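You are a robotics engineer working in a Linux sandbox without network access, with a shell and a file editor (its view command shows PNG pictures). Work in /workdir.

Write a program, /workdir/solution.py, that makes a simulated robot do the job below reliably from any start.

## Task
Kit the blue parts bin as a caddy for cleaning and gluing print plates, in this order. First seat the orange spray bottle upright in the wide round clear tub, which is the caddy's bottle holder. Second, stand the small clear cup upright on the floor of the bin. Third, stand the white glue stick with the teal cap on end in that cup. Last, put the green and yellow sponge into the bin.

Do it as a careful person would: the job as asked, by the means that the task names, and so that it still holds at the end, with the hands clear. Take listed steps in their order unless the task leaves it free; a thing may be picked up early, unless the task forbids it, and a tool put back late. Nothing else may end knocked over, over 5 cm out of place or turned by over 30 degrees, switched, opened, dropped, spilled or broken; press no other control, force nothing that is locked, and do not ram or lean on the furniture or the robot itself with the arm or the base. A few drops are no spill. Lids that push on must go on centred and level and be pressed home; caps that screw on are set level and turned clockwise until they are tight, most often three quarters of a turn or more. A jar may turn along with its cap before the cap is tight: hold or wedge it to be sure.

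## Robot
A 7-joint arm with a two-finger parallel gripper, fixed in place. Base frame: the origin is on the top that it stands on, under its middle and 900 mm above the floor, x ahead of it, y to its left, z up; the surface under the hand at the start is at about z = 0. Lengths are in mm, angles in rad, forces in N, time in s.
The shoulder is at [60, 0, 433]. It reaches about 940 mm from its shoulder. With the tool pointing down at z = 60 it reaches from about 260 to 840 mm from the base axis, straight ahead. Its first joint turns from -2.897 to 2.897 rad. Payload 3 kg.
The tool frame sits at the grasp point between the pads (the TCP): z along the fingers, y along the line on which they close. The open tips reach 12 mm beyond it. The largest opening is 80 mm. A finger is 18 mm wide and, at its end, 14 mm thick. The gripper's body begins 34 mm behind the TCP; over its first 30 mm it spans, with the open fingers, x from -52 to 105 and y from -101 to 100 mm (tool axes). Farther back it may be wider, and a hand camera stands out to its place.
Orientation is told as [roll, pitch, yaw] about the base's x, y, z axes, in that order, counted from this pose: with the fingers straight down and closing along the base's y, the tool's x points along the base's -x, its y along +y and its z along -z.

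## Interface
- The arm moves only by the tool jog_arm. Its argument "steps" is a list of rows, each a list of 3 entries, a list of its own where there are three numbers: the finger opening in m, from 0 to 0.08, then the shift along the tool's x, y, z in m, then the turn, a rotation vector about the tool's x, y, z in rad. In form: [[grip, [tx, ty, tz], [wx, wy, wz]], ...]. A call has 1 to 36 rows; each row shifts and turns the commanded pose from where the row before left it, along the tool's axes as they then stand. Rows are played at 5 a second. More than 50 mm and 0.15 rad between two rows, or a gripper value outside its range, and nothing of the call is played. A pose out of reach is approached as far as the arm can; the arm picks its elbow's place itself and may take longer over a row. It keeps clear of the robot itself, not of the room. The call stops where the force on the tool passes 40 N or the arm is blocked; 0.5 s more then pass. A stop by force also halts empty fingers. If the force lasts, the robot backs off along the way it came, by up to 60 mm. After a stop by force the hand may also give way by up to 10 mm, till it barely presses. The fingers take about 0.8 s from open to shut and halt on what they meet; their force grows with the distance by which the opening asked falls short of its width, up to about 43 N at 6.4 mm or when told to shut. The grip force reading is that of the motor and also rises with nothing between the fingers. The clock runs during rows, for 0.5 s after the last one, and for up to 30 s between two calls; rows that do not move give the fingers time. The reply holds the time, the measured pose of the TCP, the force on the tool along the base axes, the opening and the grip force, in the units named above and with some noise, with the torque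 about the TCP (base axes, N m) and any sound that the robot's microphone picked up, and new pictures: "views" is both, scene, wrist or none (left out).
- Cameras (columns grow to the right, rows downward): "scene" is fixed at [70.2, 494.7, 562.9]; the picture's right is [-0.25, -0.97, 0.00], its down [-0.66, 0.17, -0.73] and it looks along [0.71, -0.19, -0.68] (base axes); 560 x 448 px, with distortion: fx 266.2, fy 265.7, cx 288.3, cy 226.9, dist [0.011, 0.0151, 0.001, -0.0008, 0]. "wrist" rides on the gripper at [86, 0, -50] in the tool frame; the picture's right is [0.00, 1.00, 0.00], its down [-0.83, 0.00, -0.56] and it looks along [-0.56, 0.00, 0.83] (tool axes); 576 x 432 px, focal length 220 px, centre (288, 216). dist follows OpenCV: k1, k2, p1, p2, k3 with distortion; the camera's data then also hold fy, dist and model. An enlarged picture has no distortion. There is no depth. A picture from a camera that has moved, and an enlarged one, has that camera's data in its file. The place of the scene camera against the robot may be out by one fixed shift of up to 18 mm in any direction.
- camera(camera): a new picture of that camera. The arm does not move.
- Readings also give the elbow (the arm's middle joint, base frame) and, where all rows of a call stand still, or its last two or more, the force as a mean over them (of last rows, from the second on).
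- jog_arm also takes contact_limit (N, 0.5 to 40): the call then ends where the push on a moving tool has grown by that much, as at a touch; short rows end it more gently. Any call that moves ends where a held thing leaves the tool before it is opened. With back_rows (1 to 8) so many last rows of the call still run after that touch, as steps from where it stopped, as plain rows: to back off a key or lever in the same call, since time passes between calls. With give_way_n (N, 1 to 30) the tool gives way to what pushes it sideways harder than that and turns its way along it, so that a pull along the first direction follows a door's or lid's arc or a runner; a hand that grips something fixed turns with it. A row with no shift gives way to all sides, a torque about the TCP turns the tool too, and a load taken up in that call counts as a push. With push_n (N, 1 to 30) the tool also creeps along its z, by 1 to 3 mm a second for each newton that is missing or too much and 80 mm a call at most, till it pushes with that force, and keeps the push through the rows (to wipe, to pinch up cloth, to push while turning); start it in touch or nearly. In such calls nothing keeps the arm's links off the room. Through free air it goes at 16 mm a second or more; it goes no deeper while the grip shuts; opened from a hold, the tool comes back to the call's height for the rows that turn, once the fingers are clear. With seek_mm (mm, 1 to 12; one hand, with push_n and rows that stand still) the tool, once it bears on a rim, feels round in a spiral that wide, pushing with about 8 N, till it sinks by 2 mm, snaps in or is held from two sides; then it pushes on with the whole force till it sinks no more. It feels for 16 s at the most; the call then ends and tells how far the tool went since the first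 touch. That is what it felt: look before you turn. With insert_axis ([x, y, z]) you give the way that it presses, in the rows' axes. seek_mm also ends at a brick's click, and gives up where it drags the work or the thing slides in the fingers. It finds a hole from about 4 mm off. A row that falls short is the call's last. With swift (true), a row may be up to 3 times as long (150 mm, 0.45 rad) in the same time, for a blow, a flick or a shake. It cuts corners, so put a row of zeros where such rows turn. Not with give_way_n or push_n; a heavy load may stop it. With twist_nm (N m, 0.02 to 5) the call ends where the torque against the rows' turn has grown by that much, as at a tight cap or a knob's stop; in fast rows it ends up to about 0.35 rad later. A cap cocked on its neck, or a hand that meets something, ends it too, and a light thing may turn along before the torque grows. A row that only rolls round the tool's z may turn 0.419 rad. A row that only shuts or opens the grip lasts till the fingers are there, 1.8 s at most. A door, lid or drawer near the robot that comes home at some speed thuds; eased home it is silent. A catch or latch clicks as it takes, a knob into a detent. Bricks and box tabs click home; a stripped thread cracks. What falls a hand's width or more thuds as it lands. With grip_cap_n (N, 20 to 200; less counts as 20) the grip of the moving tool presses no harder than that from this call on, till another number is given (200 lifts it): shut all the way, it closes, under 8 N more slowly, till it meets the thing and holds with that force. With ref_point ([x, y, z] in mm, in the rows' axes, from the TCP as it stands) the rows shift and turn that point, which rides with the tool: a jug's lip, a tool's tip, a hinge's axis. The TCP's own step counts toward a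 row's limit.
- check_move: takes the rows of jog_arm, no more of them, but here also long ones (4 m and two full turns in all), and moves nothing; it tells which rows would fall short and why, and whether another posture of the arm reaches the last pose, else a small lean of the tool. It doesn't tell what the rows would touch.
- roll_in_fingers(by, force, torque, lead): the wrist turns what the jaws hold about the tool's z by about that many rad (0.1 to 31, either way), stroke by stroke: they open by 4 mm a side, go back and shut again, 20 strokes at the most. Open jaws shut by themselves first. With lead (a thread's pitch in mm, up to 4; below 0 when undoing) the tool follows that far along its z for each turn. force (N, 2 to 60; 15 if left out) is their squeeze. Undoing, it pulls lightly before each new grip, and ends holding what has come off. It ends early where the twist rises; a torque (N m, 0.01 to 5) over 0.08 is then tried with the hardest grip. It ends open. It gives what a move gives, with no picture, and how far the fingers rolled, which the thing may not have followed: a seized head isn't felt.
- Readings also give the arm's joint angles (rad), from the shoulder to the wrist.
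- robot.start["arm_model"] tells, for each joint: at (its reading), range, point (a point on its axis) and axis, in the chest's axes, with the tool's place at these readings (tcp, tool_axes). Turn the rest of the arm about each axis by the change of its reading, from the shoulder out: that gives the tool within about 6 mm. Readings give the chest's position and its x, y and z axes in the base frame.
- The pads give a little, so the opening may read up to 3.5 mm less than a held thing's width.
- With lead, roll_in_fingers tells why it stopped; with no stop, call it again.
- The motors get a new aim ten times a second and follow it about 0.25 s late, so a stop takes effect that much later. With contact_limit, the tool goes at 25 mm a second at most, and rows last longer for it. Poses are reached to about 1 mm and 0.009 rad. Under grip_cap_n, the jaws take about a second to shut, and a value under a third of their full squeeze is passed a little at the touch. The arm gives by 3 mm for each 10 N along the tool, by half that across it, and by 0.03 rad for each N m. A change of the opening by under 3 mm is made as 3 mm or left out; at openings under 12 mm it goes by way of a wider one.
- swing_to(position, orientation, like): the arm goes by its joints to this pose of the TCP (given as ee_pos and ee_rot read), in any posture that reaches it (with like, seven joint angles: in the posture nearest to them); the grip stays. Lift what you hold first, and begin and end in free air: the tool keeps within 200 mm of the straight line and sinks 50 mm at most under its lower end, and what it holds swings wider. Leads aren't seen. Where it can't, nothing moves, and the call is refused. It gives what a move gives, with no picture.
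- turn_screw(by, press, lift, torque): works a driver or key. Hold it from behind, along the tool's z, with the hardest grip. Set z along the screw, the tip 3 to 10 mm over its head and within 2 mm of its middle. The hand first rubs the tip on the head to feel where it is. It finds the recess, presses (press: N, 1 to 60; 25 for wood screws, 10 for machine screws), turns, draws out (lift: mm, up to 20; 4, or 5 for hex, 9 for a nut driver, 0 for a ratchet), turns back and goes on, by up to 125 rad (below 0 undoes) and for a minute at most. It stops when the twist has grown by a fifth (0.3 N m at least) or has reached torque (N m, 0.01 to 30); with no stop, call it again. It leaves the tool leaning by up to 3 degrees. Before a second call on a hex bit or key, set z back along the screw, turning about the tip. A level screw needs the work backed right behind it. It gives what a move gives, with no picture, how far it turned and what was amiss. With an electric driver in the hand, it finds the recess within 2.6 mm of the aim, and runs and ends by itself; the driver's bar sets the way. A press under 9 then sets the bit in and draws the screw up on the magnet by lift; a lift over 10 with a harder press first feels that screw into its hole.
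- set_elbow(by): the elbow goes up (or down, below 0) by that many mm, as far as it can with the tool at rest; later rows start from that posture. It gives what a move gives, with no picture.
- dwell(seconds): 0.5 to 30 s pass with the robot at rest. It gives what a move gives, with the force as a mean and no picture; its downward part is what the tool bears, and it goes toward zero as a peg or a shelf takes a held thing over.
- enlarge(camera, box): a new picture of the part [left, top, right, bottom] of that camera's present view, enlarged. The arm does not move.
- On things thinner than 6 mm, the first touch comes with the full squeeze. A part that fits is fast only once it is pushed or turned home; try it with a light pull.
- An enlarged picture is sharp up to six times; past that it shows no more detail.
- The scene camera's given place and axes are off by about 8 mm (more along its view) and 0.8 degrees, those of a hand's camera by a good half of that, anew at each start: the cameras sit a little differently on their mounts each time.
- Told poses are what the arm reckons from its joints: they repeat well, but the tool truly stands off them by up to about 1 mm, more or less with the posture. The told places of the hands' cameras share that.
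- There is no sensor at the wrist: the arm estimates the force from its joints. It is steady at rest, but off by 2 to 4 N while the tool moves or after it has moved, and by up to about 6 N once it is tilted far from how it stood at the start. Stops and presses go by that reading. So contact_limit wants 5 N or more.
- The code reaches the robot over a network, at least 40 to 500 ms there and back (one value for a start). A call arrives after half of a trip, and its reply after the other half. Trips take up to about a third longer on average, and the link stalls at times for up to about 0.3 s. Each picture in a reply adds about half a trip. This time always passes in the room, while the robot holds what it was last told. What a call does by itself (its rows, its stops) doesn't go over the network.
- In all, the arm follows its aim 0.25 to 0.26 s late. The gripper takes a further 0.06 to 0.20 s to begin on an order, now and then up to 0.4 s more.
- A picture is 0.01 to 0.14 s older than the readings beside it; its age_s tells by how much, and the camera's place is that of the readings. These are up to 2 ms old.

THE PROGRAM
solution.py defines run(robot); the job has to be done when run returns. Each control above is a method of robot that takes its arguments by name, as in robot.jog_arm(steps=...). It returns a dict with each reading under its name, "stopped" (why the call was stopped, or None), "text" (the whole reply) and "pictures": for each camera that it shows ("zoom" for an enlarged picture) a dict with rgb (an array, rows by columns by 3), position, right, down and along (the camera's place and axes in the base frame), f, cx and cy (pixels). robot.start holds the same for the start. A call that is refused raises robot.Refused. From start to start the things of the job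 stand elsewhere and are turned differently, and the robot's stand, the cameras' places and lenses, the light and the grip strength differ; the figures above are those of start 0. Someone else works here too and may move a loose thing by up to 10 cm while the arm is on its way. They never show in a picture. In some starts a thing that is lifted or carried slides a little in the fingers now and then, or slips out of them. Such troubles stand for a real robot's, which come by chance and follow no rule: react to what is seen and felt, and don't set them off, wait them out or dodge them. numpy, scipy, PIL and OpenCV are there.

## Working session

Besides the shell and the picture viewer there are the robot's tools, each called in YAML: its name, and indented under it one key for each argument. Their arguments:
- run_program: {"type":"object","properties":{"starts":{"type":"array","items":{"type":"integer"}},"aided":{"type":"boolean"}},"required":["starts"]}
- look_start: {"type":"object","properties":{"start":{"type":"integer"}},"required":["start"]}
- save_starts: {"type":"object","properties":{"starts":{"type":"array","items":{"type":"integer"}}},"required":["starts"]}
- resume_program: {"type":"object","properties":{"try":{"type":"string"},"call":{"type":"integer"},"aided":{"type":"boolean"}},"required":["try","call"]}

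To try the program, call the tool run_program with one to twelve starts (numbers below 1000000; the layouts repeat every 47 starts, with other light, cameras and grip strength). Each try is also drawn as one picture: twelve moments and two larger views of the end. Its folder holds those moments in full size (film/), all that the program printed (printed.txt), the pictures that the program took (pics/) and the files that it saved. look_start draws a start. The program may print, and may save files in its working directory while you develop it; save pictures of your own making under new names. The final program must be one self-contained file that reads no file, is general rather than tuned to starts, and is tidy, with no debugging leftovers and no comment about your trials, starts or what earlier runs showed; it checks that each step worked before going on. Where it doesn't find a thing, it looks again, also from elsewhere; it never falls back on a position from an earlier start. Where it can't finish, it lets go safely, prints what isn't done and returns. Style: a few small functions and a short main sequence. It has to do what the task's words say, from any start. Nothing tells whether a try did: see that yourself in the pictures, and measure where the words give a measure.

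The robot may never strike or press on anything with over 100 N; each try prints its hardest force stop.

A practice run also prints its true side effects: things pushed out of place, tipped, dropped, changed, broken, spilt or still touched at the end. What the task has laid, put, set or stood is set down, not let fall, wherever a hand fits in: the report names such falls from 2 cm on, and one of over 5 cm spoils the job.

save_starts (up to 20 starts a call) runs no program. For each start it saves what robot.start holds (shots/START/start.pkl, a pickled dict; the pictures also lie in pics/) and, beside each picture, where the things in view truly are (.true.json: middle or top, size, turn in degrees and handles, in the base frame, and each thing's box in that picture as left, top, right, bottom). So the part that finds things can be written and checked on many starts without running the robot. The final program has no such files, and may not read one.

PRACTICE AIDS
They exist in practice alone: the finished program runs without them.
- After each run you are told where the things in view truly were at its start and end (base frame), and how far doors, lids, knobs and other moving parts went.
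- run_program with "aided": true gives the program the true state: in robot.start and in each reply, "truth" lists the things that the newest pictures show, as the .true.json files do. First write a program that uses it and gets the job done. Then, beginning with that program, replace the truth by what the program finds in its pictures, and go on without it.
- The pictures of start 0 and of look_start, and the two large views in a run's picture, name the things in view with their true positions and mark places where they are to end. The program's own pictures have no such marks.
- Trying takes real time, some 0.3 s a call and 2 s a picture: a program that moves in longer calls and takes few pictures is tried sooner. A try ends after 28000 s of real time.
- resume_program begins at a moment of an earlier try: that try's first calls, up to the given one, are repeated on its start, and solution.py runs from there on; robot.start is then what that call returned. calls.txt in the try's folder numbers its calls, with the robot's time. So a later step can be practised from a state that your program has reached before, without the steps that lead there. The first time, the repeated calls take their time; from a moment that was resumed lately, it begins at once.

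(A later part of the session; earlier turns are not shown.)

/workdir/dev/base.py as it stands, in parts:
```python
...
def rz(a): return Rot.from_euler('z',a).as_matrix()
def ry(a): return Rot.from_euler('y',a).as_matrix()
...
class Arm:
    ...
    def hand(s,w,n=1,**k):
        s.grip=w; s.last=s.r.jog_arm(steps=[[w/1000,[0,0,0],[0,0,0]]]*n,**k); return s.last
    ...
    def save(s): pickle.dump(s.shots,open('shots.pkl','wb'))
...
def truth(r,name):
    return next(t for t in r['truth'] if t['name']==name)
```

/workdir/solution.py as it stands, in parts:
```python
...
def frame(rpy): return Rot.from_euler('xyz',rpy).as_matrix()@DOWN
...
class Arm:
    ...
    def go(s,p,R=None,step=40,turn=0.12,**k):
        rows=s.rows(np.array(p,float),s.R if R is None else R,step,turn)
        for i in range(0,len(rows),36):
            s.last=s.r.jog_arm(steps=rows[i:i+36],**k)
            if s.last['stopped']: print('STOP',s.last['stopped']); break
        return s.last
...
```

View /workdir/v/a.png

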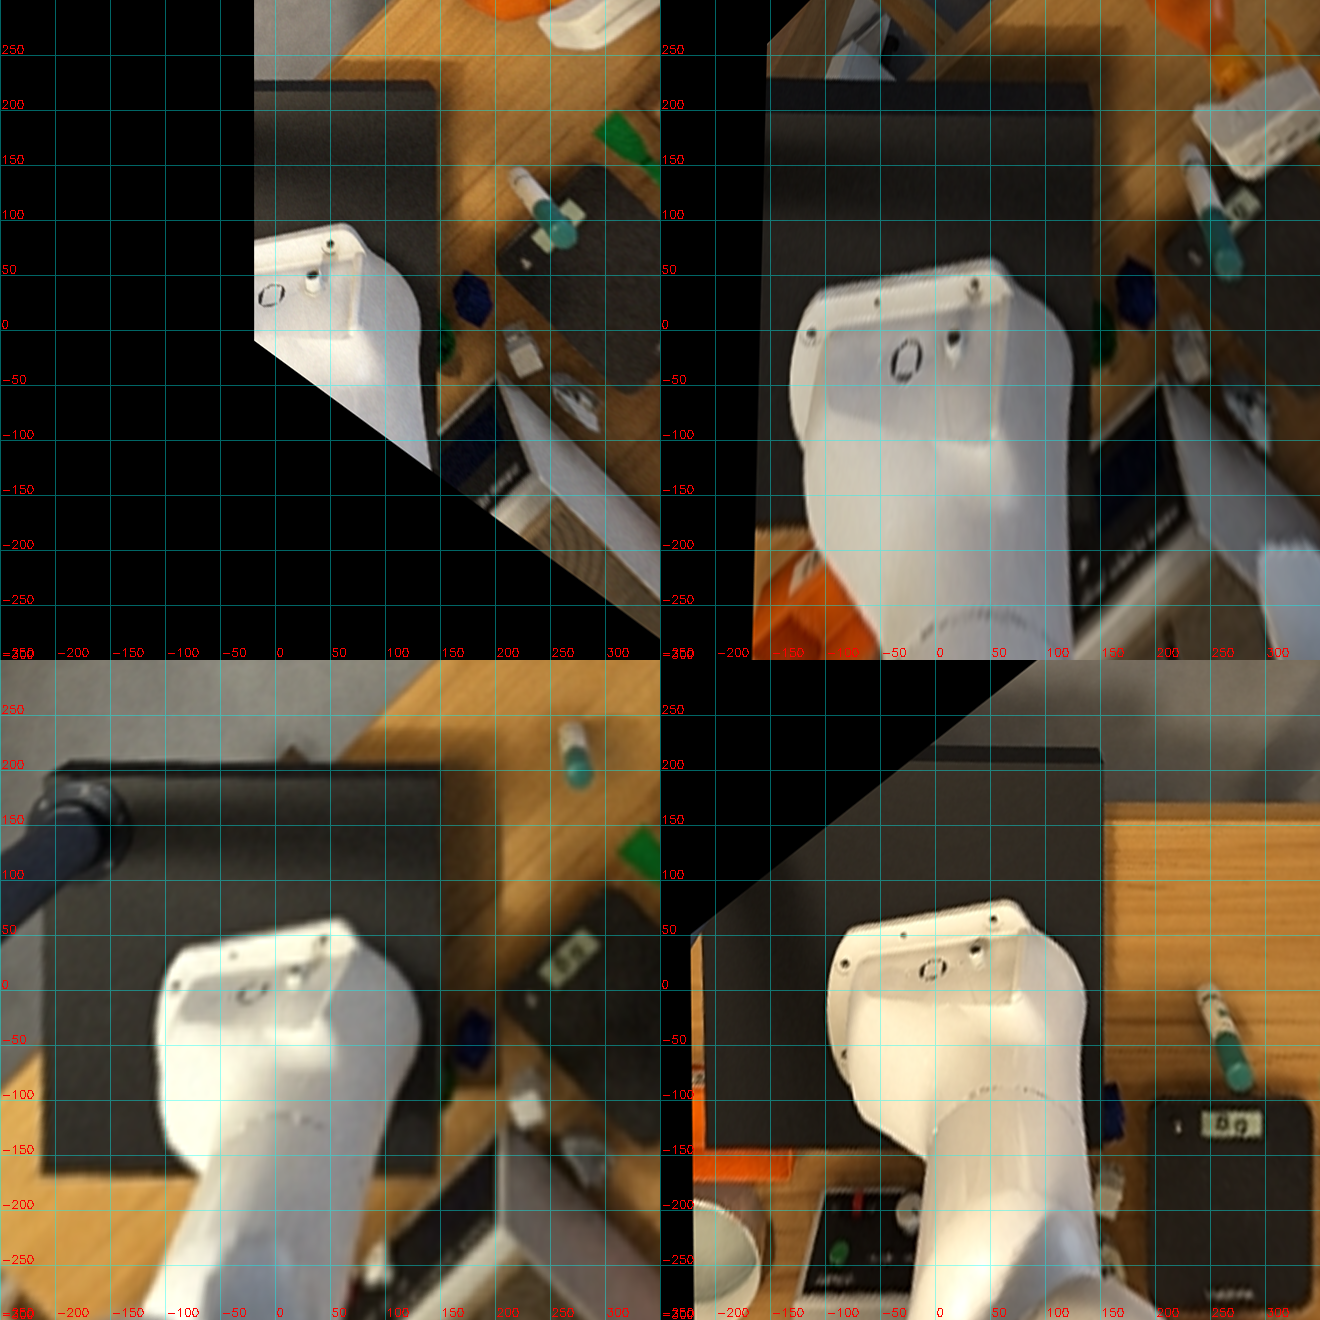

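```bash
cd /workdir
cat > dev/p1_geom.py <<'E'
"""Kit the parts bin as a caddy: bottle in the tub, cup on the floor, glue stick in the cup, sponge.

Lengths are in mm, angles in degrees unless named otherwise, and poses are 4x4 matrices in the
base frame. A grasp is the pose of the tool in the frame of the thing that it holds.
"""
from dataclasses import dataclass, field

import cv2
import numpy as np
from scipy.optimize import least_squares, minimize
from scipy.spatial.transform import Rotation


class Stuck(Exception):
    """A step cannot be finished."""


# ---------------------------------------------------------------- geometry

def pose(x=0.0, y=0.0, z=0.0, yaw=0.0, pitch=0.0, roll=0.0):
    matrix = np.eye(4)
    matrix[:3, :3] = Rotation.from_euler("xyz", [roll, pitch, yaw], degrees=True).as_matrix()
    matrix[:3, 3] = x, y, z
    return matrix


def moved(frame, points):
    return np.asarray(points, float) @ frame[:3, :3].T + frame[:3, 3]


def raised(frame, height):
    return pose(z=height) @ frame


def apart(a, b):
    return np.linalg.norm(a[:3, 3] - b[:3, 3])


def dot(a, b):
    return (a * b).sum(-1, keepdims=True)


def unit(v):
    return v / (np.linalg.norm(v, axis=-1, keepdims=True) + 1e-9)


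def ring(z, rx, ry=None, x=0.0, count=24):
    angle = np.linspace(0, 2 * np.pi, count, endpoint=False)
    return np.c_[x + rx * np.cos(angle), (ry or rx) * np.sin(angle), np.full(count, z)]


def rings(*levels):
    return np.vstack([ring(*level) for level in levels])


def slab(profile, half_width):
    """Corners of an (x, z) profile drawn out to both sides along y."""
    return np.array([(x, y, z) for x, z in profile for y in (-half_width, half_width)], float)


def block(xs, ys, zs):
    return np.array([(x, y, z) for x in xs for y in ys for z in zs], float)


def outline(corners, spacing):
    """Evenly spaced points round the convex hull of 2D points."""
    hull = cv2.convexHull(np.float32(corners))[:, 0]
    hull = np.vstack([hull, hull[:1]])
    way = np.r_[0, np.linalg.norm(np.diff(hull, axis=0), axis=1).cumsum()]
    at = np.arange(0, way[-1], spacing)
    return np.c_[np.interp(at, way, hull[:, 0]), np.interp(at, way, hull[:, 1])]


def skirt(corners):
    """Points on the curtain that hangs from a convex part: what a descending hand must miss."""
    edge = outline(corners[:, :2], 8)
    top = corners[:, 2].max()
    return np.vstack([np.c_[edge, np.full(len(edge), z)] for z in np.arange(top, top / 3, -16)])


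# ---------------------------------------------------------------- the things

DOWN = pose(pitch=180)
SPINS = np.array([pose(yaw=yaw) for yaw in range(0, 360, 15)])


def grasps(point, leans):
    """Grasps that close along the y of `point`, lean toward its x, with the camera on either side."""
    return [point @ pose(pitch=lean) @ pose(yaw=flip) @ DOWN for lean in leans for flip in (0, 180)]


@dataclass
class Grip:
    """One way to hold a thing: the grasps, the width held, the opening to come with, the squeeze."""
    grasps: list
    width: float
    opening: float
    force: float


@dataclass(eq=False)
class Thing:
    """Convex parts as (colour, corners), grips, turns that leave it the same, its standing pose."""
    name: str
    parts: list
    grips: list = field(default_factory=list)
    twins: np.ndarray = field(default_factory=lambda: SPINS[:1])
    standing: np.ndarray = field(default_factory=pose)

    @property
    def corners(self):
        return np.vstack([corners for _, corners in self.parts])


LEANS = (0, 5, -5, 10, -10, 18, -18, 26, -26, 35, -35, 45, -45)

BOTTLE = Thing("spray bottle", [
    ("orange", rings((0, 38, 23), (10, 42, 26), (95, 42, 26), (135, 15))),
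    ("orange", rings((135, 14), (152, 17), (175, 17))),
    ("orange", slab([(56, 199), (56, 219), (42, 219), (42, 199)], 9)),
    ("orange", slab([(32, 192), (42, 192), (48, 170), (46, 150), (41, 150)], 6)),
    ("white", slab([(-42, 180), (-33, 212), (-22, 220), (43, 225), (43, 197), (-20, 186)], 13))],
    [Grip(grasps(pose(z=207), LEANS[:9]) + grasps(pose(z=214), LEANS[9:11])
          + grasps(pose(x=-14, z=208), (-35, -45, -55)), 26, 64, 200)])
CUP = Thing("cup", [("clear", rings((0, 29), (85, 35.5)))],
            [Grip(grasps(pose(y=34.5, z=82), LEANS), 2, 30, 20)], SPINS)
GLUE = Thing("glue stick", [("white", rings((0, 12), (60, 12))), ("teal", rings((60, 12.3), (97, 12.3)))],
             [Grip(grasps(pose(z=96), LEANS), 24.5, 56, 25)], SPINS)
SPONGE = Thing("sponge", [("yellow", block((-45, 45), (-30, 30), (-16, 9))),
                          ("green", block((-45, 45), (-30, 30), (9, 16)))],
               [Grip(grasps(pose(x=30, z=7), (0, 10, 20, 30)), 60, 78, 20),
                Grip(grasps(pose(x=41, pitch=90) @ pose(yaw=90), LEANS[:7]), 32, 56, 20)],
               np.array([pose(), pose(yaw=180)]), pose(z=45, pitch=-90))
TUB = Thing("tub", [("clear", rings((0, 50), (82, 55)))], twins=SPINS)
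BIN = Thing("bin", [("blue", block((-74, -71), (-117, 117), (0, 125))),
                    ("blue", block((71, 74), (-117, 117), (0, 125))),
                    ("blue", block((-74, 74), (104, 117), (0, 125))),
                    ("blue", block((-74, 74), (-117, -114), (0, 76)))],
            [Grip([grasp for x in (-72.5, 72.5) for y in (-85, -55, -25)
                   for grasp in grasps(pose(x, y, 117, yaw=90), (0,))], 3, 26, 30)])
BIN_FLOOR, CUP_FLOOR, TUB_FLOOR = 4, 3, 3


E
cat > dev/p2_plan.py <<'E'
# ---------------------------------------------------------------- what the arm can reach and clear

SHOULDER = np.array([60.0, 0.0, 433.0])
UPPER_ARM, FOREARM, FOREARM_KINK = 326.6, 392.8, np.radians(12.1)
STRETCH = (222, 713)            # usable distances from the shoulder to the wrist
LAST_JOINT = (-3.6, 2.03)       # rad
STAND = np.vstack([skirt(block((0, 150), (-215, 215), (100,))), skirt(ring(420, 85, x=60))])
HAND = [block((-20, 20), (-102, 102), (-104, -34)), block((-52, -20), (-17, 17), (-83, -41)),
        block((20, 108), (-13, 13), (-95, -44)), block((20, 68), (-68, -20), (-145, -104))]
FINGER = [(-34, -12, 26), (-12, 0, 20), (0, 12, 15)]    # from z, to z, thickness


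def posture(tools):
    """Elbow-up posture: wrist (from the shoulder), its cross axis and the last three joints (rad)."""
    along = tools[:, :3, 2]
    flange = tools[:, :3, 3] - 207 * along - SHOULDER
    crank = unit(np.cross(along, np.cross([0, 0, 1], flange)))
    for _ in range(8):
        wrist = flange - 88 * crank
        span = np.linalg.norm(wrist, axis=1, keepdims=True)
        normal = unit(np.cross([0, 0, 1], wrist))
        cosine = (span ** 2 + FOREARM ** 2 - UPPER_ARM ** 2) / (2 * span * FOREARM)
        dip = np.arccos(cosine.clip(-1, 1)) + FOREARM_KINK
        forearm = (wrist * np.cos(dip) - np.cross(wrist, normal) * np.sin(dip)) / span
        across = unit(forearm - along * dot(forearm, along))
        crank = across * np.where(dot(across, crank) < 0, -1, 1)
    axis = np.cross(crank, along)
    twist = np.arctan2(dot(np.cross(normal, axis), forearm), dot(normal, axis))
    bend = np.arctan2(dot(forearm, crank), dot(forearm, along))
    last = np.arctan2(dot(crank, tools[:, :3, 1]), -dot(crank, tools[:, :3, 0]))
    return wrist, axis, np.hstack([twist, bend, np.where(last > 2.35, last - 2 * np.pi, last)])


def reach_margin(tools):
    """How far each pose lies within the arm's limits; 20 or more is plenty, below 0 is outside."""
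    wrist, _, joints = posture(tools)
    span = np.linalg.norm(wrist, axis=1)
    twist, bend, last = joints.T
    return np.min([2 * (span - STRETCH[0]), 2 * (STRETCH[1] - span), 30 * (1.7 - abs(twist)),
                   80 * (bend + 0.5), 80 * (2.9 - bend),
                   100 * (last - LAST_JOINT[0]), 100 * (LAST_JOINT[1] - last)], axis=0)


def box_distance(points, corners):
    low, high = corners.min(0), corners.max(0)
    beyond = abs(points - np.float32(low + high) / 2) - np.float32(high - low) / 2
    return np.sqrt((beyond.clip(min=0) ** 2).sum(-1)) + beyond.max(-1).clip(max=0)


def lowest(tools, corners):
    return (tools[:, 2, :3] @ corners.T).min(1) + tools[:, 2, 3]


def clearance(tools, opening, obstacles):
    """Least distance from the fingers, hand and wrist to the obstacle points, for each pose."""
    result = np.full(len(tools), 99.0)
    for first in range(0, len(tools), 100):
        some = tools[first:first + 100]
        centres = some[:, :3, 3] - 60 * some[:, :3, 2]
        near = obstacles[box_distance(obstacles, centres) < 230]
        if len(near) == 0:
            continue
        local = np.float32((near - some[:, None, :3, 3]) @ some[:, :3, :3])
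        gaps = [box_distance(local, part) for part in HAND]
        gaps.append(np.maximum(np.hypot(local[..., 0], local[..., 1]) - 45, abs(local[..., 2] + 195) - 92))
        local[..., 1] = abs(local[..., 1]) - opening / 2
        gaps += [box_distance(local, block((-10, 10), (0, thick), zs)) for *zs, thick in FINGER]
        wrist, axis, _ = posture(some)
        offset = near - (SHOULDER + wrist)[:, None]
        gaps.append(np.linalg.norm(offset - dot(offset, axis[:, None]).clip(-10, 70) * axis[:, None], axis=2) - 52)
        result[first:first + 100] = np.min(gaps, axis=(0, 2))
    return result


def rate(tools, opening, obstacles):
    """Merit of poses that are come at from straight above; below 0 a pose cannot be used."""
    margin = np.minimum(reach_margin(tools), reach_margin(raised(tools, 40)) + 8)
    body = lowest(tools, np.vstack(HAND))
    margin = np.minimum(margin, body - 3)
    open_to = margin > 0
    margin[open_to] = np.minimum(margin[open_to], clearance(tools[open_to], opening, obstacles) - 1)
    ease = 1 - 0.1 * np.arccos(-tools[:, 2, 2].clip(-1, 1)) - 0.008 * (55 - body).clip(min=0)
    return np.where(margin > 0, 30 * np.tanh(margin / 18) * ease, -1)


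def within_reach(tools):
    """The poses, each shifted toward or away from the shoulder as far as the arm needs."""
    tools = tools.copy()
    for _ in range(4):
        span = np.linalg.norm(posture(tools)[0], axis=1, keepdims=True)
        tools[:, :3, 3] += 1.1 * (span.clip(*STRETCH) - span) * unit((tools[:, :3, 3] - SHOULDER) * [1, 1, 0])
    return tools


def line(start, end, step, turn=0.1):
    """Poses after `start` on the straight way to `end`, `step` mm and `turn` rad apart at most."""
    spin = Rotation.from_matrix(start[:3, :3].T @ end[:3, :3]).as_rotvec()
    count = int(max(apart(start, end) / step, np.linalg.norm(spin) / turn)) + 1
    share = np.arange(1, count + 1)[:, None] / count
    tools = np.tile(start, (count, 1, 1))
    tools[:, :3, :3] = start[:3, :3] @ Rotation.from_rotvec(share * spin).as_matrix()
    tools[:, :3, 3] += share * (end - start)[:3, 3]
    return tools


def arcs(start, end):
    """Ways round the shoulder from `start` to `end`, for each sense of turning about the vertical."""
    change = Rotation.from_matrix(end[:3, :3] @ start[:3, :3].T)
    *_, qz, qw = change.as_quat(canonical=True)
    yaw = 2 * np.arctan2(qz, qw)
    tip = (Rotation.from_euler("z", -yaw) * change).as_rotvec()
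    ends = np.array([start[:3, 3], end[:3, 3]]) - SHOULDER
    polar = np.c_[np.hypot(ends[:, 0], ends[:, 1]), np.arctan2(ends[:, 1], ends[:, 0]), ends[:, 2]]
    for turn in (yaw, yaw - 2 * np.pi, yaw + 2 * np.pi):
        count = int(max(apart(start, end) / 18, (abs(turn) + np.linalg.norm(tip)) / 0.07)) + 2
        share = (1 - np.cos(np.linspace(0, np.pi, count + 1)[1:, None])) / 2
        radius, bearing, height = (polar[0] + share * (polar[1] - polar[0])).T
        tools = np.tile(start, (count, 1, 1))
        turning = Rotation.from_euler("z", share * turn) * Rotation.from_rotvec(share * tip)
        tools[:, :3, :3] = turning.as_matrix() @ start[:3, :3]
        tools[:, :3, 3] = SHOULDER + np.c_[radius * np.cos(bearing), radius * np.sin(bearing), height]
        yield tools


def route(start, end, level, last_joint):
    """Up to `level`, across and down, turning the way that the last joint has room for."""
    top_start, top_end = (raised(tool, max(level - tool[2, 3], 0)) for tool in (start, end))

    def overrun(tools):
        angles = np.unwrap(np.r_[last_joint, posture(within_reach(tools))[2][:, 2]])
        return abs(angles - angles.clip(*LAST_JOINT))[1:].mean() + 1e-4 * len(tools)

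    across = min(arcs(top_start, top_end), key=overrun)
    return within_reach(np.vstack([line(start, top_start, 25), across, line(top_end, end, 25)]))


# ---------------------------------------------------------------- moving

class Arm:
    """The robot's moves in terms of poses; `reading` is its latest reply."""

    def __init__(self, robot):
        self.robot = robot
        self.reading = robot.start
        self.opening = 80.0

    @property
    def tool(self):
        roll, pitch, yaw = np.degrees(self.reading["ee_rot"])
        return pose(*self.reading["ee_pos"], yaw, pitch, roll) @ DOWN

    def jog(self, steps, **limits):
        rows = [[self.opening / 1000, (step[:3, 3] / 1000).tolist(),
                 Rotation.from_matrix(step[:3, :3]).as_rotvec().tolist()] for step in steps]
        self.reading = self.robot.jog_arm(steps=rows, **limits)
        log("   jog", len(rows), limits, self.reading)
        return not self.reading["stopped"]

    def follow(self, tools, **limits):
        """Go through the poses; False if something stopped the arm."""
        path = [self.tool]
        for tool in tools:
            path += list(line(path[-1], tool, 45, 0.14))
        for first in range(1, len(path), 36):
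            leg = np.array([self.tool] + path[first:first + 36]) if first == 1 else np.array(path[first - 1:first + 36])
            if not self.jog(np.linalg.inv(leg[:-1]) @ leg[1:], **limits):
                return False
        return True

    def move(self, target, step=20, **limits):
        return self.follow(line(self.tool, target, step), **limits)

    def travel(self, target, level):
        """Go to a pose in free air by way of the height `level`, and trim the error left."""
        way = route(self.tool, target, level, self.reading["joint angles"][6])
        arrived = self.follow(way) and self.move(way[-1])
        log("   travel err", round(apart(self.tool, way[-1]), 1), "model", posture(way[-1:])[2].round(2))
        return arrived

    def fingers(self, opening, force=200):
        self.opening = float(opening)
        self.jog([np.eye(4)], grip_cap_n=force)
        self.jog([np.eye(4)] * 2)
        return self.reading["width"]


E
cat > dev/p0_log.py <<'E'
# ---------------------------------------------------------------- DEV
import pickle, time
SHOTS = []
def log(*a):
    out = []
    for v in a:
        if isinstance(v, dict) and "ee_pos" in v:
            out.append(f"t={v['time']} p={v['ee_pos']} r={v['ee_rot']} F={v['force']} w={v['width']} ff={v['finger_force']} q={np.round(v['joint angles'],2).tolist()}" + (f" STOP {v['stopped']}" if v['stopped'] else ""))
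            extra = [l for l in v["text"].split("\n") if l.split(":")[0] not in ("time","ee_pos","ee_rot","force","ft_torque","width","finger_force","joint angles","elbow","chest position","chest axes") and not l.startswith("joints allow") and l != v['stopped']]
            if extra: out.append("TEXT " + " | ".join(extra))
        else: out.append(str(v))
    with open("log.txt", "a") as f: f.write(" ".join(out) + "\n")
def fmt(T):
    return f"{T[:3,3].round(1).tolist()} rpy{Rotation.from_matrix(T[:3,:3]).as_euler('xyz',degrees=True).round(1).tolist()}"


E
cat > dev/p3_truth.py <<'E'
NAMES={"alcohol spray bottle":BOTTLE,"rinsing cup":CUP,"glue stick":GLUE,"sponge":SPONGE,"parts bin":BIN,"sample tub":TUB}
def true_pose(t):
    thing=NAMES[t["name"]]
    if thing is SPONGE:
        c=np.array(t["corners"]); e=[c[1]-c[0],c[2]-c[1]]; e.sort(key=lambda v:-np.hypot(*v[:2]))
        yaw=np.degrees(np.arctan2(e[0][1],e[0][0]))
        if t["top_z"]-t["centre"][2]>38: return pose(*t["centre"],yaw+90,-90)
        return pose(*t["centre"],yaw)
    p=pose(*t["centre"][:2],t["foot_top_z"][0],t["yaw"])
    if thing is BOTTLE: p=p@pose(yaw=180)@pose(x=-7.5)
    return p
class Eyes:
    def __init__(s,arm):
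        s.arm=arm; s.places={}; s.tilt={}; s.take(arm.robot.start)
    def take(s,r):
        for t in r["truth"]:
            if t["name"] in NAMES: s.places[NAMES[t["name"]]]=true_pose(t); s.tilt[NAMES[t["name"]]]=t.get("tilt")
    def snap(s,tag,thing=None):
        r=s.arm.robot.camera(camera="wrist"); s.take(r); pic=r["pictures"]["wrist"]
        SHOTS.append(dict(tag=tag,pic=pic,tool=s.arm.tool,truth=r["truth"],width=s.arm.reading["width"]))
        s.take(s.arm.robot.camera(camera="scene"))
    def survey(s):
        s.snap("survey")
    def look(s,thing,tag=""):
        old=s.places[thing]; s.snap(tag+" "+thing.name,thing); new=s.places[thing]
        log("look",tag,thing.name,fmt(new),"tilt",s.tilt[thing],"shift",round(apart(old,new),1))
        return new
    def free_spots(s):
        B=s.places[BIN]; out=[]
        for y in range(-400,100,50):
            p=B@pose(-290,y); r=np.hypot(*(p[:2,3]-SHOULDER[:2]))
            if 450<r<700 and all(np.hypot(*(q-p)[:2,3])>110 for q in s.places.values()): out.append((abs(r-580),p[:2,3]))
        out.sort(key=lambda v:v[0]); return [p for _,p in out[:3]]


E
cat > dev/p4_job.py <<'E'
# ---------------------------------------------------------------- the job

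HOVER = 270         # height of the tool's point at which an empty hand clears everything
EASY_RADIUS = 808   # from the shoulder's axis; farther out the hand cannot stand upright in the bin


@dataclass
class Plan:
    """One pick and place: the grip, its grasp, the thing's pose as taken, the tool as it sets down."""
    grip: Grip
    grasp: np.ndarray
    twin: np.ndarray
    goal: np.ndarray
    final: bool


def obstacles(places, but=()):
    return np.vstack([STAND] + [skirt(moved(place, corners)) for thing, place in places.items()
                                if thing not in but for _, corners in thing.parts])


def merits(thing, poses, points, parting, lift=0):
    """Merit of every grasp (rows) on the thing at each of the poses (columns)."""
    return np.vstack([rate(raised(poses @ grasp, lift), grip.width + 8 if parting else grip.opening, points)
                      for grip in thing.grips for grasp in grip.grasps])


def make_plan(thing, eyes, goals, lift):
    """Straight to a goal if one grasp serves both ends, else by way of a free spot on the bench."""
    points = obstacles(eyes.places, but=[thing])
    options = [(grip, grasp) for grip in thing.grips for grasp in grip.grasps]
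    here = merits(thing, eyes.places[thing] @ thing.twins, points, False)
    there = merits(thing, goals, points, True, lift)
    take, leave = here.max(1), there.max(1)
    both = lambda a, b: np.minimum(a, b) + 0.1 * np.maximum(a, b) * (np.minimum(a, b) > 0)
    direct = both(take, leave)
    best = direct.argmax()
    log("plan", thing.name, "take", take.max().round(1), "leave", leave.max().round(1), "direct", take[best].round(1), leave[best].round(1), best)
    if direct[best] > 0.6 * leave.max() > 0:
        return Plan(*options[best], thing.twins[here[best].argmax()], goals[there[best].argmax()], True)
    rests = np.array([pose(*spot) @ spin @ thing.standing for spot in eyes.free_spots() for spin in SPINS])
    between = merits(thing, rests, points, False)
    onward = both(between, leave[:, None]).max(0)
    staged = both(both(between, take[:, None]), onward)
    first, rest = np.unravel_index(staged.argmax(), staged.shape)
    log("  staged", staged.max().round(1), first, take[first].round(1), between[first, rest].round(1), onward[rest].round(1))
    if staged.max() > max(1.3 * direct[best], 0):
        return Plan(*options[first], thing.twins[here[first].argmax()], rests[rest], False)
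    if direct[best] > 0:
        return Plan(*options[best], thing.twins[here[best].argmax()], goals[there[best].argmax()], True)
    raise Stuck(f"no way to take the {thing.name} to its place")


def fitting(thing, poses, points, margin):
    """Those poses at which the thing stays `margin` clear of the points."""
    corners = thing.corners
    def gap(place):
        hull = cv2.convexHull(np.float32(moved(place, corners)[:, :2]))
        near = flat[np.hypot(*(flat - place[:2, 3]).T) < 80]
        return min((-cv2.pointPolygonTest(hull, tuple(point), True) for point in near), default=99)
    flat = np.unique(points[:, :2].round(1), axis=0)
    return np.array([place for place in poses if gap(place) >= margin])


def tub_in_bin(places):
    return (np.linalg.inv(places[BIN]) @ places[TUB])[:2, 3]


def bottle_goals(places):
    """Across the bin if the hand is to work behind the bottle; else with the nozzle to the back."""
    seat = places[BIN] @ pose(*tub_in_bin(places), BIN_FLOOR + TUB_FLOOR)
    if radius(places[BIN] @ pose(y=45)) > EASY_RADIUS:
        return np.array([seat @ pose(yaw=yaw) for yaw in (60, 75, 90, 105)])
    return np.array([seat @ pose(yaw=yaw) @ pose(y=-6 * np.sign(np.cos(np.radians(yaw)))) for yaw in (-30, -15, 0, 150, 165, 180)])


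def cup_goals(places):
    """A corner of the bin's free end, which leaves room for the sponge beside the cup."""
    ys = (50, 57, 64) if tub_in_bin(places)[1] < 0 else (-73,)
    return np.array([places[BIN] @ pose(x, y, BIN_FLOOR) @ spin for x in (29,) for y in ys for spin in SPINS])


def glue_goals(places):
    inward = -np.sign((np.linalg.inv(places[BIN]) @ places[CUP])[0, 3]) * places[BIN][:2, 0]
    return pose(*(places[CUP][:2, 3] + 6 * inward), BIN_FLOOR + CUP_FLOOR) @ SPINS


def sponge_goals(places):
    ys = range(25, 85, 10) if tub_in_bin(places)[1] < 0 else range(-85, -35, 10)
    spots = [places[BIN] @ pose(x, y, BIN_FLOOR) @ spin @ SPONGE.standing
             for x in range(-48, 49, 6) for y in ys for spin in SPINS]
    return fitting(SPONGE, spots, obstacles(places, but=[SPONGE]), 4)


def radius(place):
    return np.hypot(*(place[:2, 3] - SHOULDER[:2]))


def pick(arm, eyes, thing, plan):
    """Close on the thing as planned; False if it has gone from where the plan had it."""
    planned = eyes.places[thing]
    tool = planned @ plan.twin @ plan.grasp
    arm.opening = plan.grip.opening
    arm.travel(raised(tool, 90), HOVER)
    if apart(eyes.look(thing, "hover"), planned) > 3:
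        return False
    arm.move(raised(tool, 38))
    if apart(eyes.look(thing, "near"), planned) > 3:
        return False
    arm.move(raised(tool, 37))
    if not arm.move(tool, 10, contact_limit=9):
        arm.move(raised(tool, 40))
        return False
    if apart(eyes.look(thing, "at"), planned) > 3:
        arm.move(raised(tool, 40))
        return False
    width = arm.fingers(0, plan.grip.force)
    log("GRIP", thing.name, width)
    return True


def set_down(arm, eyes, thing, plan, lift):
    """Lower the held thing to its goal, or as near as the hand has room for, and let go."""
    tool = plan.goal @ plan.grasp
    parting = plan.grip.width + 8
    heights = np.arange(0, lift + 1.0)
    room = clearance(np.array([raised(tool, h) for h in heights]), parting, obstacles(eyes.places, but=[thing]))
    height = heights[np.argmax(room >= min(1.5, room.max()))]
    log("set down", thing.name, fmt(tool), "short by", height, "room", room[[0, -1]].round(1))
    arm.move(raised(tool, 110), 15)
    arm.move(raised(tool, 105))
    arm.move(raised(tool, 25), 10, contact_limit=12)
    arm.move(raised(tool, height), 4, contact_limit=8)
    eyes.look(thing, "down")
    arm.fingers(parting)
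    eyes.look(thing, "let go")
    arm.move(raised(arm.tool, 30), 8)
    arm.travel(raised(tool, 130), 0)
    eyes.look(thing, "after")


def transfer(arm, eyes, thing, goals, lift):
    for _ in range(8):
        plan = make_plan(thing, eyes, goals(eyes.places), lift)
        log("  grasp", fmt(plan.grasp), "goal in bin", fmt(np.linalg.inv(eyes.places[BIN]) @ plan.goal), plan.final)
        if not pick(arm, eyes, thing, plan):
            continue
        hang = -moved(eyes.places[thing], thing.corners)[:, 2].min() + arm.tool[2, 3]
        level = hang + (150 if thing is BOTTLE else 250)
        ok = arm.move(raised(arm.tool, 30), 8)
        eyes.look(thing, "lifted")
        tool = plan.goal @ plan.grasp
        ok = ok and arm.travel(raised(tool, 150), level)
        eyes.look(thing, "carried")
        if not ok:
            log("LOST", thing.name)
            arm.robot.dwell(seconds=2)
            eyes.look(thing, "lost")
            arm.fingers(80)
            if eyes.tilt[thing]: raise Stuck("tipped")
            continue
        if thing is BOTTLE and radius(eyes.places[BIN] @ pose(y=45)) > EASY_RADIUS:
            arm.move(raised(tool, 25), 10, contact_limit=12); arm.move(raised(tool, 6), 4, contact_limit=8)
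            way = eyes.places[BIN][:3, 1] * (30 - tub_in_bin(eyes.places)[1])
            arm.move(pose(*(way * (1 + 9 / np.linalg.norm(way)))) @ raised(tool, 6), 5)
            arm.move(pose(*way) @ raised(tool, 6), 4)
            arm.move(pose(*way) @ tool, 4, contact_limit=8)
            arm.fingers(50); arm.move(raised(arm.tool, 60), 10); eyes.look(thing, "after"); eyes.look(TUB, "after")
            return
        set_down(arm, eyes, thing, plan, lift if plan.final else 0)
        if plan.final:
            return
    raise Stuck(thing.name)


def draw_bin_nearer(arm, eyes):
    places = eyes.places
    if radius(places[BIN] @ pose(y=45)) <= EASY_RADIUS:
        return
    grip = BIN.grips[0]
    tools = places[BIN] @ np.array(grip.grasps)
    best = rate(tools, grip.opening, obstacles(places, but=[BIN])).argmax()
    pick(arm, eyes, BIN, Plan(grip, grip.grasps[best], pose(), None, True))
    arm.move(pose(*(places[BIN][:3, :3] @ [-8, -41, 0])) @ arm.tool, 4)
    arm.fingers(grip.opening)
    arm.move(raised(arm.tool, 60), 10)
    eyes.look(BIN, "pulled")


def run(robot):
    arm = Arm(robot)
    eyes = Eyes(arm)
    try:
        eyes.survey()
        draw_bin_nearer(arm, eyes)
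        for thing, goals, lift in ((BOTTLE, bottle_goals, 0), (CUP, cup_goals, 15), (GLUE, glue_goals, 6), (SPONGE, sponge_goals, 17)):
            transfer(arm, eyes, thing, goals, lift)
        arm.travel(raised(arm.tool, 80), HOVER)
        eyes.look(BIN, "end")
        for t, p in eyes.places.items(): log("END", t.name, fmt(np.linalg.inv(eyes.places[BIN]) @ p), eyes.tilt[t])
    except Stuck as why:
        print("Not done:", why)
    finally:
        pickle.dump(SHOTS, open("shots.pkl", "wb"))
E
cat > build.sh <<'E'
#!/bin/bash
cd /workdir; cat dev/p1_geom.py dev/p0_log.py dev/p2_plan.py dev/p3_$1.py dev/p4_job.py > solution.py
E
chmod +x build.sh; ./build.sh truth
cat > offplan.py <<'E'
import json,pickle,time,sys
exec(open('solution.py').read())
def log(*a): print('   ',*a)
class R: pass
for s in map(int,sys.argv[1:]):
    r=R(); r.start=pickle.load(open(f'shots/{s}/start.pkl','rb'))
    r.start['truth']=[t for c in('scene','wrist') for t in json.load(open(f'shots/{s}/pics/000_{c}.true.json'))['things']]
    e=Eyes(Arm(r)); P=e.places; print(s); t0=time.time()
    if radius(P[BIN]@pose(y=45))>EASY_RADIUS:
        d=pose(*(P[BIN][:3,:3]@[-8,-41,0])); P[BIN]=d@P[BIN]; P[TUB]=d@P[TUB]
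    try:
      for thing, goals, lift in ((BOTTLE, bottle_goals, 0), (CUP, cup_goals, 15), (GLUE, glue_goals, 6), (SPONGE, sponge_goals, 17)):
        for k in range(3):
            p=make_plan(thing,e,goals(P),lift); P[thing]=p.goal
            if p.final: break
        if thing is BOTTLE and radius(P[BIN]@pose(y=45))>EASY_RADIUS:
            d=pose(*(P[BIN][:3,1]*80)); P[TUB]=d@P[TUB]; P[BOTTLE]=d@P[BOTTLE]
    except Stuck as w: print('STUCK',w)
    print('   time',round(time.time()-t0,1))
E
python3 offplan.py 0 30 21 37 3
```

```text
0
    plan spray bottle take 28.4 leave 29.8 direct 28.4 28.4 10
    plan cup take 29.6 leave 13.9 direct 29.6 13.9 1
    plan glue stick take 29.8 leave 11.1 direct 29.8 11.1 0
    plan sponge take 29.4 leave -1.0 direct 1.7 -1.0 0
      staged -1.0 0 1.7 -1.0 -1.0
STUCK no way to take the sponge to its place
   time 4.9
30
    plan spray bottle take -1.0 leave 29.8 direct -1.0 29.8 0
      staged -1.0 0 -1.0 29.8 32.8
STUCK no way to take the spray bottle to its place
   time 0.2
21
    plan spray bottle take 29.8 leave 29.8 direct 29.8 29.8 1
    plan cup take 21.0 leave 11.2 direct -1.0 4.2 0
      staged 16.6 20 21.0 27.9 14.2
    plan cup take 29.8 leave 11.2 direct 29.5 11.2 4
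    plan glue stick take 28.8 leave 6.7 direct 27.6 6.7 9
    plan sponge take 25.8 leave 0.1 direct -1.0 -1.0 0
      staged 4.6 1 25.8 14.2 3.0
    plan sponge take 29.8 leave 0.1 direct 28.8 0.1 18
   time 5.2
37
    plan spray bottle take 29.8 leave 29.8 direct 29.8 29.8 1
    plan cup take 27.5 leave 13.9 direct 12.4 2.1 10
      staged 19.9 21 27.5 27.9 16.8
    plan cup take 29.8 leave 13.9 direct 29.8 13.9 1
    plan glue stick take 27.9 leave 11.1 direct -1.0 11.1 0
      staged 17.2 18 27.9 28.0 14.1
    plan glue stick take 29.8 leave 11.1 direct 29.8 11.1 0
    plan sponge take 25.8 leave -1.0 direct -1.0 -1.0 0
      staged -1.0 0 -1.0 -1.0 -1.0
STUCK no way to take the sponge to its place
   time 6.7
3
    plan spray bottle take 29.8 leave 29.8 direct 29.8 29.8 0
    plan cup take 29.8 leave 11.2 direct 29.5 11.2 5
    plan glue stick take 28.8 leave 10.1 direct 27.7 10.1 5
    plan sponge take 29.7 leave -1.0 direct -1.0 -1.0 0
      staged -1.0 0 -1.0 -1.0 -1.0
STUCK no way to take the sponge to its place
   time 3.0
```

```bash
cd /workdir; cat > dev/e4.py <<'E'
def run(robot):
    a=Arm(robot)
    def binpose():
        t=truth(robot.camera(camera='wrist'),'parts bin'); return np.array(t['centre'])*[1,1,0], rz(np.radians(t['yaw']))
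    t=truth(robot.start,'parts bin'); b=np.array(t['centre'])*[1,1,0]; B=rz(np.radians(t['yaw']))
    R=B@rz(np.pi/2)@DOWN
    a.go(b+B@[0,20,300],R); a.hand(40)
    sgn=1
    for z in (94,100,106,112,118,124,130):
        b,B=binpose(); R=B@rz(np.pi/2)@DOWN
        a.go(b+B@[0,25,z],R); a.go(b+B@[0,25,z],R); a.go(b+B@[sgn*42,25,z],R,step=3); p=a.p; F=a.last['force']
        b2,B2=binpose(); l=B2.T@(p-b2)
        print('z',p[2],'tcp x in bin',l[0].round(1),'moved',(B.T@(b2-b)).round(1),'finger outer = wall -',round(abs(l[0])+20,1),F); sgn=-sgn
    # back wall / ledge: finger edge (x half width 9..10.5)
    for z in (96,110,118,126,132):
        b,B=binpose(); R=B@rz(np.pi/2)@DOWN
        a.go(b+B@[0,60,z],R); a.go(b+B@[0,60,z],R); a.go(b+B@[0,108,z],R,step=3); p=a.p
        b2,B2=binpose(); l=B2.T@(p-b2); print('z',p[2],'tcp y in bin',l[1].round(1),'moved',(B.T@(b2-b)).round(1))
        a.go(b2+B2@[0,60,z],R)
    a.go(a.p+[0,0,60]); a.hand(80)
    b,B=binpose()
    R=B@rz(np.pi/2)@ry(np.radians(10))@DOWN
    for k,(yy,h) in enumerate([(60,200),(0,230)]):
        a.go(b+B@[0,yy,h],R); a.snap(tag='bin'); a.snap(box=[100,40,476,322],tag='binz')
    a.save()
E
cat dev/base.py dev/e4.py > solution.py
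```

```text
(no output)
```

run_program:
  starts: [12]
  aided: true

```text
start 12: the program ran to its end; ended at 87 s after 76 calls; force stops 0; side effects: none; picture: runs/008_start12/film.png
truly, at the start (base frame, mm): alcohol spray bottle middle [515.0, -1.0, 112.0], turned 59.0 degrees; sample tub middle [600.0, -300.0, 45.0], turned 180.0 degrees; rinsing cup middle [645.0, 35.0, 43.0], turned 54.0 degrees; glue stick middle [305.0, -19.0, 49.0], turned -125.0 degrees; sponge middle [490.0, -200.0, 16.0]; parts bin middle [650.0, -300.0, 63.0], turned -90.0 degrees; small spray bottle trigger middle [499.0, -28.0, 180.0], turned to -0.0 degrees (shut 0.0, open 20.0)
truly, at the end (base frame, mm): alcohol spray bottle middle [515.0, -1.0, 112.0], turned 59.0 degrees; sample tub middle [628.0, -309.0, 45.0], turned 180.0 degrees; rinsing cup middle [645.0, 35.0, 43.0], turned 54.0 degrees; sample bin top [679.0, -309.0, 4.0], turned -90.0 degrees; glue stick middle [305.0, -19.0, 49.0], turned -125.0 degrees; sponge middle [490.0, -200.0, 16.0]; parts bin middle [679.0, -309.0, 63.0], turned -90.0 degrees; penguin figurine middle [689.0, -169.0, 27.0], turned -160.0 degrees; gnome figurine middle [745.0, -172.0, 37.0], turned 165.0 degrees; fox figurine middle [629.0, -168.0, 25.0], turned 170.0 degrees; chick figurine middle [580.0, -172.0, 20.0], turned -150.0 degrees; owl figurine middle [799.0, -168.0, 30.0], turned -170.0 degrees; print offcut middle [496.0, -426.0, 9.0], turned 180.0 degrees; scrap tin middle [490.0, -445.0, 30.0], turned 180.0 degrees; printed box lid middle [450.0, -330.0, 11.0], turned 180.0 degrees; print offcut middle [490.0, -445.0, 9.0], turned -174.0 degrees
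truly, parts that move: small spray bottle trigger turns from 0 (shut) to 20 (open) degrees: -0 at the start, -0 to -0 on the way, -0 at the end
z 93.2 tcp x in bin 26.9 moved [14.  2.  0.] finger outer = wall - 46.9 [-0.7, 4.6, -0.5]
z 100.6 tcp x in bin -26.3 moved [-14.1   2.5   0. ] finger outer = wall - 46.3 [-1.5, -1.1, -0.2]
z 107.2 tcp x in bin 29.0 moved [12.   1.8  0. ] finger outer = wall - 49.0 [0.5, 2.6, 1.7]
z 112.5 tcp x in bin -32.7 moved [-8.1  2.9  0. ] finger outer = wall - 52.7 [-0.2, -1.3, -0.5]
z 118.7 tcp x in bin 36.1 moved [6.  1.9 0. ] finger outer = wall - 56.1 [-0.8, 3.7, -0.5]
z 124.7 tcp x in bin -37.5 moved [-4.  1.  0.] finger outer = wall - 57.5 [-0.5, -1.1, 0.1]
z 130.7 tcp x in bin 38.0 moved [3.  0.9 0. ] finger outer = wall - 58.0 [-0.8, 4.8, -0.3]
z 95.8 tcp y in bin 104.1 moved [0. 4. 0.]
z 110.3 tcp y in bin 104.1 moved [0. 5. 0.]
z 118.2 tcp y in bin 104.5 moved [0. 3. 0.]
z 126.9 tcp y in bin 105.7 moved [0. 2. 0.]
z 131.3 tcp y in bin 105.6 moved [0. 1. 0.]
```

```bash
cd /workdir
python3 - <<'E'
import re
p=open('dev/p2_plan.py').read()
p=p.replace("FINGER = [(-34, -12, 26), (-12, 0, 20), (0, 12, 15)]    # from z, to z, thickness\n","FINGER = block((-10, 10), (0, 14.5), (-34, 12))     # bends outward toward the palm\n")
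p=p.replace("""        local[..., 1] = abs(local[..., 1]) - opening / 2
        gaps += [box_distance(local, block((-10, 10), (0, thick), zs)) for *zs, thick in FINGER]
""","""        local[..., 1] = abs(local[..., 1]) - opening / 2 - (-0.57 * (local[..., 2] + 4)).clip(0, 11)
        gaps.append(box_distance(local, FINGER))
""")
open('dev/p2_plan.py','w').write(p)
g=open('dev/p1_geom.py').read()
g=g.replace("(-74, -71), (-117, 117)","(-75, -72), (-117, 117)").replace("(71, 74), (-117, 117)","(72, 75), (-117, 117)").replace("(-74, 74), (104, 117)","(-75, 75), (114, 117)").replace("(-74, 74), (-117, -114)","(-75, 75), (-117, -114)").replace("(-72.5, 72.5)","(-73.5, 73.5)")
g=g.replace("Grip(grasps(pose(x=41, pitch=90) @ pose(yaw=90), LEANS[:7]), 32, 56, 20)","Grip([grasp for y in (0, -17, 17)\n                      for grasp in grasps(pose(44, y, pitch=90) @ pose(yaw=90), LEANS[:5])], 32, 56, 20)")
open('dev/p1_geom.py','w').write(g)
j=open('dev/p4_job.py').read()
j=j.replace("grip.width + 8","grip.width + 5")
open('dev/p4_job.py','w').write(j)
E
./build.sh truth
cat > arr.py <<'E'
import sys,itertools
exec(open('solution.py').read())
def log(*a): pass
for sh in [(-257,-608),(-257,-708)]:
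  B=pose(60-sh[0],-sh[1])
  for cx,cy in [(31,50),(31,70),(-31,50),(-31,70)]:
    best=[]
    for byaw in (-30,0,30,180):
      P={BIN:B,TUB:B@pose(0,-50,4),BOTTLE:B@pose(0,-56,7,byaw)}
      c=merits(CUP,B@pose(cx,cy,4)@SPINS,obstacles(P),True,15).max()
      P[CUP]=B@pose(cx,cy,4)
      g=merits(GLUE,B@pose(cx-7*np.sign(cx),cy,7)@SPINS,obstacles(P),True,6).max()
      P[GLUE]=B@pose(cx-7*np.sign(cx),cy,7)
      spots=[B@pose(x,y,4)@spin@SPONGE.standing for x in -np.sign(cx)*np.arange(16,40,4) for y in range(25,85,10) for spin in SPINS]
      G=fitting(SPONGE,spots,obstacles(P),3)
      m=np.vstack([rate(raised(G@gr,12),37,obstacles(P)) for gr in SPONGE.grips[1].grasps]); i,k=np.unravel_index(m.argmax(),m.shape)
      print(sh,cx,cy,byaw,'cup',c.round(1),'glue',g.round(1),'sponge',m.max().round(1),fmt(np.linalg.inv(B)@G[k]@SPONGE.grips[1].grasps[i]),(np.linalg.inv(B)@G[k])[:2,3].round(),flush=True)
E
python3 arr.py
```

```text
(-257, -608) 31 50 -30 cup 13.9 glue 11.1 sponge 7.9 [-24.0, 92.0, 93.0] rpy[180.0, 0.0, 90.0] [-24.  75.]
(-257, -608) 31 50 0 cup 13.9 glue 11.1 sponge 7.9 [-24.0, 92.0, 93.0] rpy[180.0, 0.0, 90.0] [-24.  75.]
(-257, -608) 31 50 30 cup 13.9 glue 11.1 sponge 10.8 [-36.0, 65.0, 93.0] rpy[180.0, -10.0, 165.0] [-36.  65.]
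(-257, -608) 31 50 180 cup 13.9 glue 11.1 sponge 7.9 [-24.0, 92.0, 93.0] rpy[180.0, 0.0, 90.0] [-24.  75.]
(-257, -608) 31 70 -30 cup 13.9 glue 11.1 sponge 15.7 [-24.0, 47.0, 93.0] rpy[180.0, 5.0, 45.0] [-36.  35.]
(-257, -608) 31 70 0 cup 13.9 glue 11.1 sponge 11.2 [-20.0, 47.0, 93.0] rpy[-180.0, -10.0, -135.0] [-32.  35.]
(-257, -608) 31 70 30 cup 13.9 glue 11.1 sponge 12.0 [-36.0, 45.0, 93.0] rpy[180.0, -10.0, 150.0] [-36.  45.]
(-257, -608) 31 70 180 cup 13.9 glue 11.1 sponge 11.0 [-20.0, 47.0, 93.0] rpy[-180.0, -10.0, -135.0] [-32.  35.]
(-257, -608) -31 50 -30 cup 13.9 glue 11.1 sponge 12.2 [21.3, 66.5, 93.0] rpy[180.0, -10.0, 30.0] [36. 75.]
(-257, -608) -31 50 0 cup 13.9 glue 11.1 sponge 11.2 [21.3, 66.5, 93.0] rpy[-180.0, 5.0, -150.0] [36. 75.]
(-257, -608) -31 50 30 cup 13.9 glue 11.1 sponge 7.9 [24.0, 92.0, 93.0] rpy[180.0, 0.0, 90.0] [24. 75.]
(-257, -608) -31 50 180 cup 13.9 glue 11.1 sponge 11.2 [21.3, 66.5, 93.0] rpy[-180.0, 5.0, -150.0] [36. 75.]
(-257, -608) -31 70 -30 cup 13.9 glue 11.1 sponge 13.6 [36.0, 45.0, 93.0] rpy[180.0, -10.0, -165.0] [36. 45.]
(-257, -608) -31 70 0 cup 13.9 glue 11.1 sponge 13.2 [20.0, 47.0, 93.0] rpy[180.0, -10.0, -45.0] [32. 35.]
(-257, -608) -31 70 30 cup 13.9 glue 11.1 sponge 15.6 [24.0, 47.0, 93.0] rpy[180.0, -5.0, -45.0] [36. 35.]
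(-257, -608) -31 70 180 cup 13.9 glue 11.1 sponge 13.2 [20.0, 47.0, 93.0] rpy[180.0, -10.0, -45.0] [32. 35.]
(-257, -708) 31 50 -30 cup 11.2 glue 8.7 sponge 5.0 [-20.0, 23.0, 93.0] rpy[180.0, 0.0, -45.0] [-32.  35.]
(-257, -708) 31 50 0 cup 11.2 glue 8.7 sponge 5.0 [-24.0, 28.0, 93.0] rpy[180.0, 0.0, 90.0] [-24.  45.]
(-257, -708) 31 50 30 cup 11.2 glue 8.7 sponge 5.0 [-24.0, 28.0, 93.0] rpy[180.0, 0.0, 90.0] [-24.  45.]
(-257, -708) 31 50 180 cup 11.2 glue 8.7 sponge 5.0 [-24.0, 28.0, 93.0] rpy[180.0, 0.0, 90.0] [-24.  45.]
(-257, -708) 31 70 -30 cup 6.4 glue 3.5 sponge 11.1 [-20.0, 47.0, 93.0] rpy[180.0, -5.0, 45.0] [-32.  35.]
(-257, -708) 31 70 0 cup 3.9 glue 0.6 sponge 11.1 [-36.0, 45.0, 93.0] rpy[180.0, -5.0, 150.0] [-36.  45.]
(-257, -708) 31 70 30 cup 8.5 glue -1.0 sponge 12.0 [-36.0, 45.0, 93.0] rpy[180.0, -10.0, 150.0] [-36.  45.]
(-257, -708) 31 70 180 cup 6.2 glue -1.0 sponge 9.3 [-36.0, 45.0, 93.0] rpy[180.0, 0.0, -30.0] [-36.  45.]
(-257, -708) -31 50 -30 cup 11.3 glue 10.1 sponge 5.0 [19.6, 18.6, 93.0] rpy[180.0, 0.0, 75.0] [24. 35.]
(-257, -708) -31 50 0 cup 13.9 glue 10.1 sponge 5.0 [19.6, 18.6, 93.0] rpy[180.0, 0.0, 75.0] [24. 35.]
(-257, -708) -31 50 30 cup 11.3 glue 10.1 sponge 4.2 [28.0, 35.0, 93.0] rpy[180.0, -5.0, 60.0] [28. 35.]
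(-257, -708) -31 50 180 cup 13.9 glue 10.1 sponge 5.0 [19.6, 18.6, 93.0] rpy[180.0, 0.0, 75.0] [24. 35.]
(-257, -708) -31 70 -30 cup 11.3 glue 8.9 sponge 12.1 [36.0, 35.0, 93.0] rpy[180.0, -5.0, 30.0] [36. 35.]
(-257, -708) -31 70 0 cup 9.8 glue 8.9 sponge 7.9 [24.0, 28.0, 93.0] rpy[180.0, 0.0, 90.0] [24. 45.]
(-257, -708) -31 70 30 cup 10.2 glue 8.9 sponge 5.2 [23.5, 49.7, 93.0] rpy[180.0, 10.0, -60.0] [32. 35.]
(-257, -708) -31 70 180 cup 9.8 glue 8.9 sponge 7.9 [24.0, 28.0, 93.0] rpy[180.0, 0.0, 90.0] [24. 45.]
```

```bash
cd /workdir; python3 - <<'E'
j=open('dev/p4_job.py').read()
a=j.index("def bottle_goals"); b=j.index("def glue_goals")
j=j[:a]+'''def near_side(places):
    """The sign of the bin's x on the side that faces the robot."""
    return np.sign(moved(np.linalg.inv(places[BIN]), SHOULDER)[0])


def bottle_goals(places):
    """Across the bin if the hand is to work behind the bottle; else with the nozzle to the back."""
    seat = places[BIN] @ pose(*tub_in_bin(places), BIN_FLOOR + TUB_FLOOR)
    if radius(places[BIN] @ pose(y=45)) > EASY_RADIUS:
        return np.array([seat @ pose(yaw=yaw) for yaw in (60, 75, 90, 105)])
    return np.array([seat @ pose(yaw=yaw * near_side(places)) @ pose(y=-5, yaw=flip) for yaw in (15, 30) for flip in (0, 180)])


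def cup_goals(places):
    """The corner of the bin's free end on the robot's side, which leaves room for the sponge."""
    y = 69 if tub_in_bin(places)[1] < 0 else -73
    return places[BIN] @ pose(31 * near_side(places), y, BIN_FLOOR) @ SPINS


'''+j[b:]
j=j.replace("""    ys = range(25, 85, 10) if tub_in_bin(places)[1] < 0 else range(-85, -35, 10)
    spots = [places[BIN] @ pose(x, y, BIN_FLOOR) @ spin @ SPONGE.standing
             for x in range(-48, 49, 6) for y in ys for spin in SPINS]
    return fitting(SPONGE, spots, obstacles(places, but=[SPONGE]), 4)""","""    ys = range(27, 80, 8) if tub_in_bin(places)[1] < 0 else range(-82, -30, 8)
    spots = [places[BIN] @ pose(-x * near_side(places), y, BIN_FLOOR) @ spin @ SPONGE.standing
             for x in range(20, 45, 4) for y in ys for spin in SPINS]
    return fitting(SPONGE, spots, obstacles(places, but=[SPONGE]), 4)""")
j=j.replace("sponge_goals, 17","sponge_goals, 13")
open('dev/p4_job.py','w').write(j)
E
sed -i 's/sponge_goals, 17/sponge_goals, 13/' offplan.py; ./build.sh truth; python3 offplan.py $(seq 0 46) > v/plan.txt; awk '/^[0-9]/{printf "\n%s:",$1} /plan /{printf " %s(%s/%s)",substr($2,1,3),$(NF-2),$(NF-1)} /staged/{printf " stg%s",$2} /STUCK/{printf " STUCK"}' v/plan.txt
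```

```text
Still running in the background as job /tmp/bash_jobs.1000/90bb37b5eb57 (pid 1949).
```

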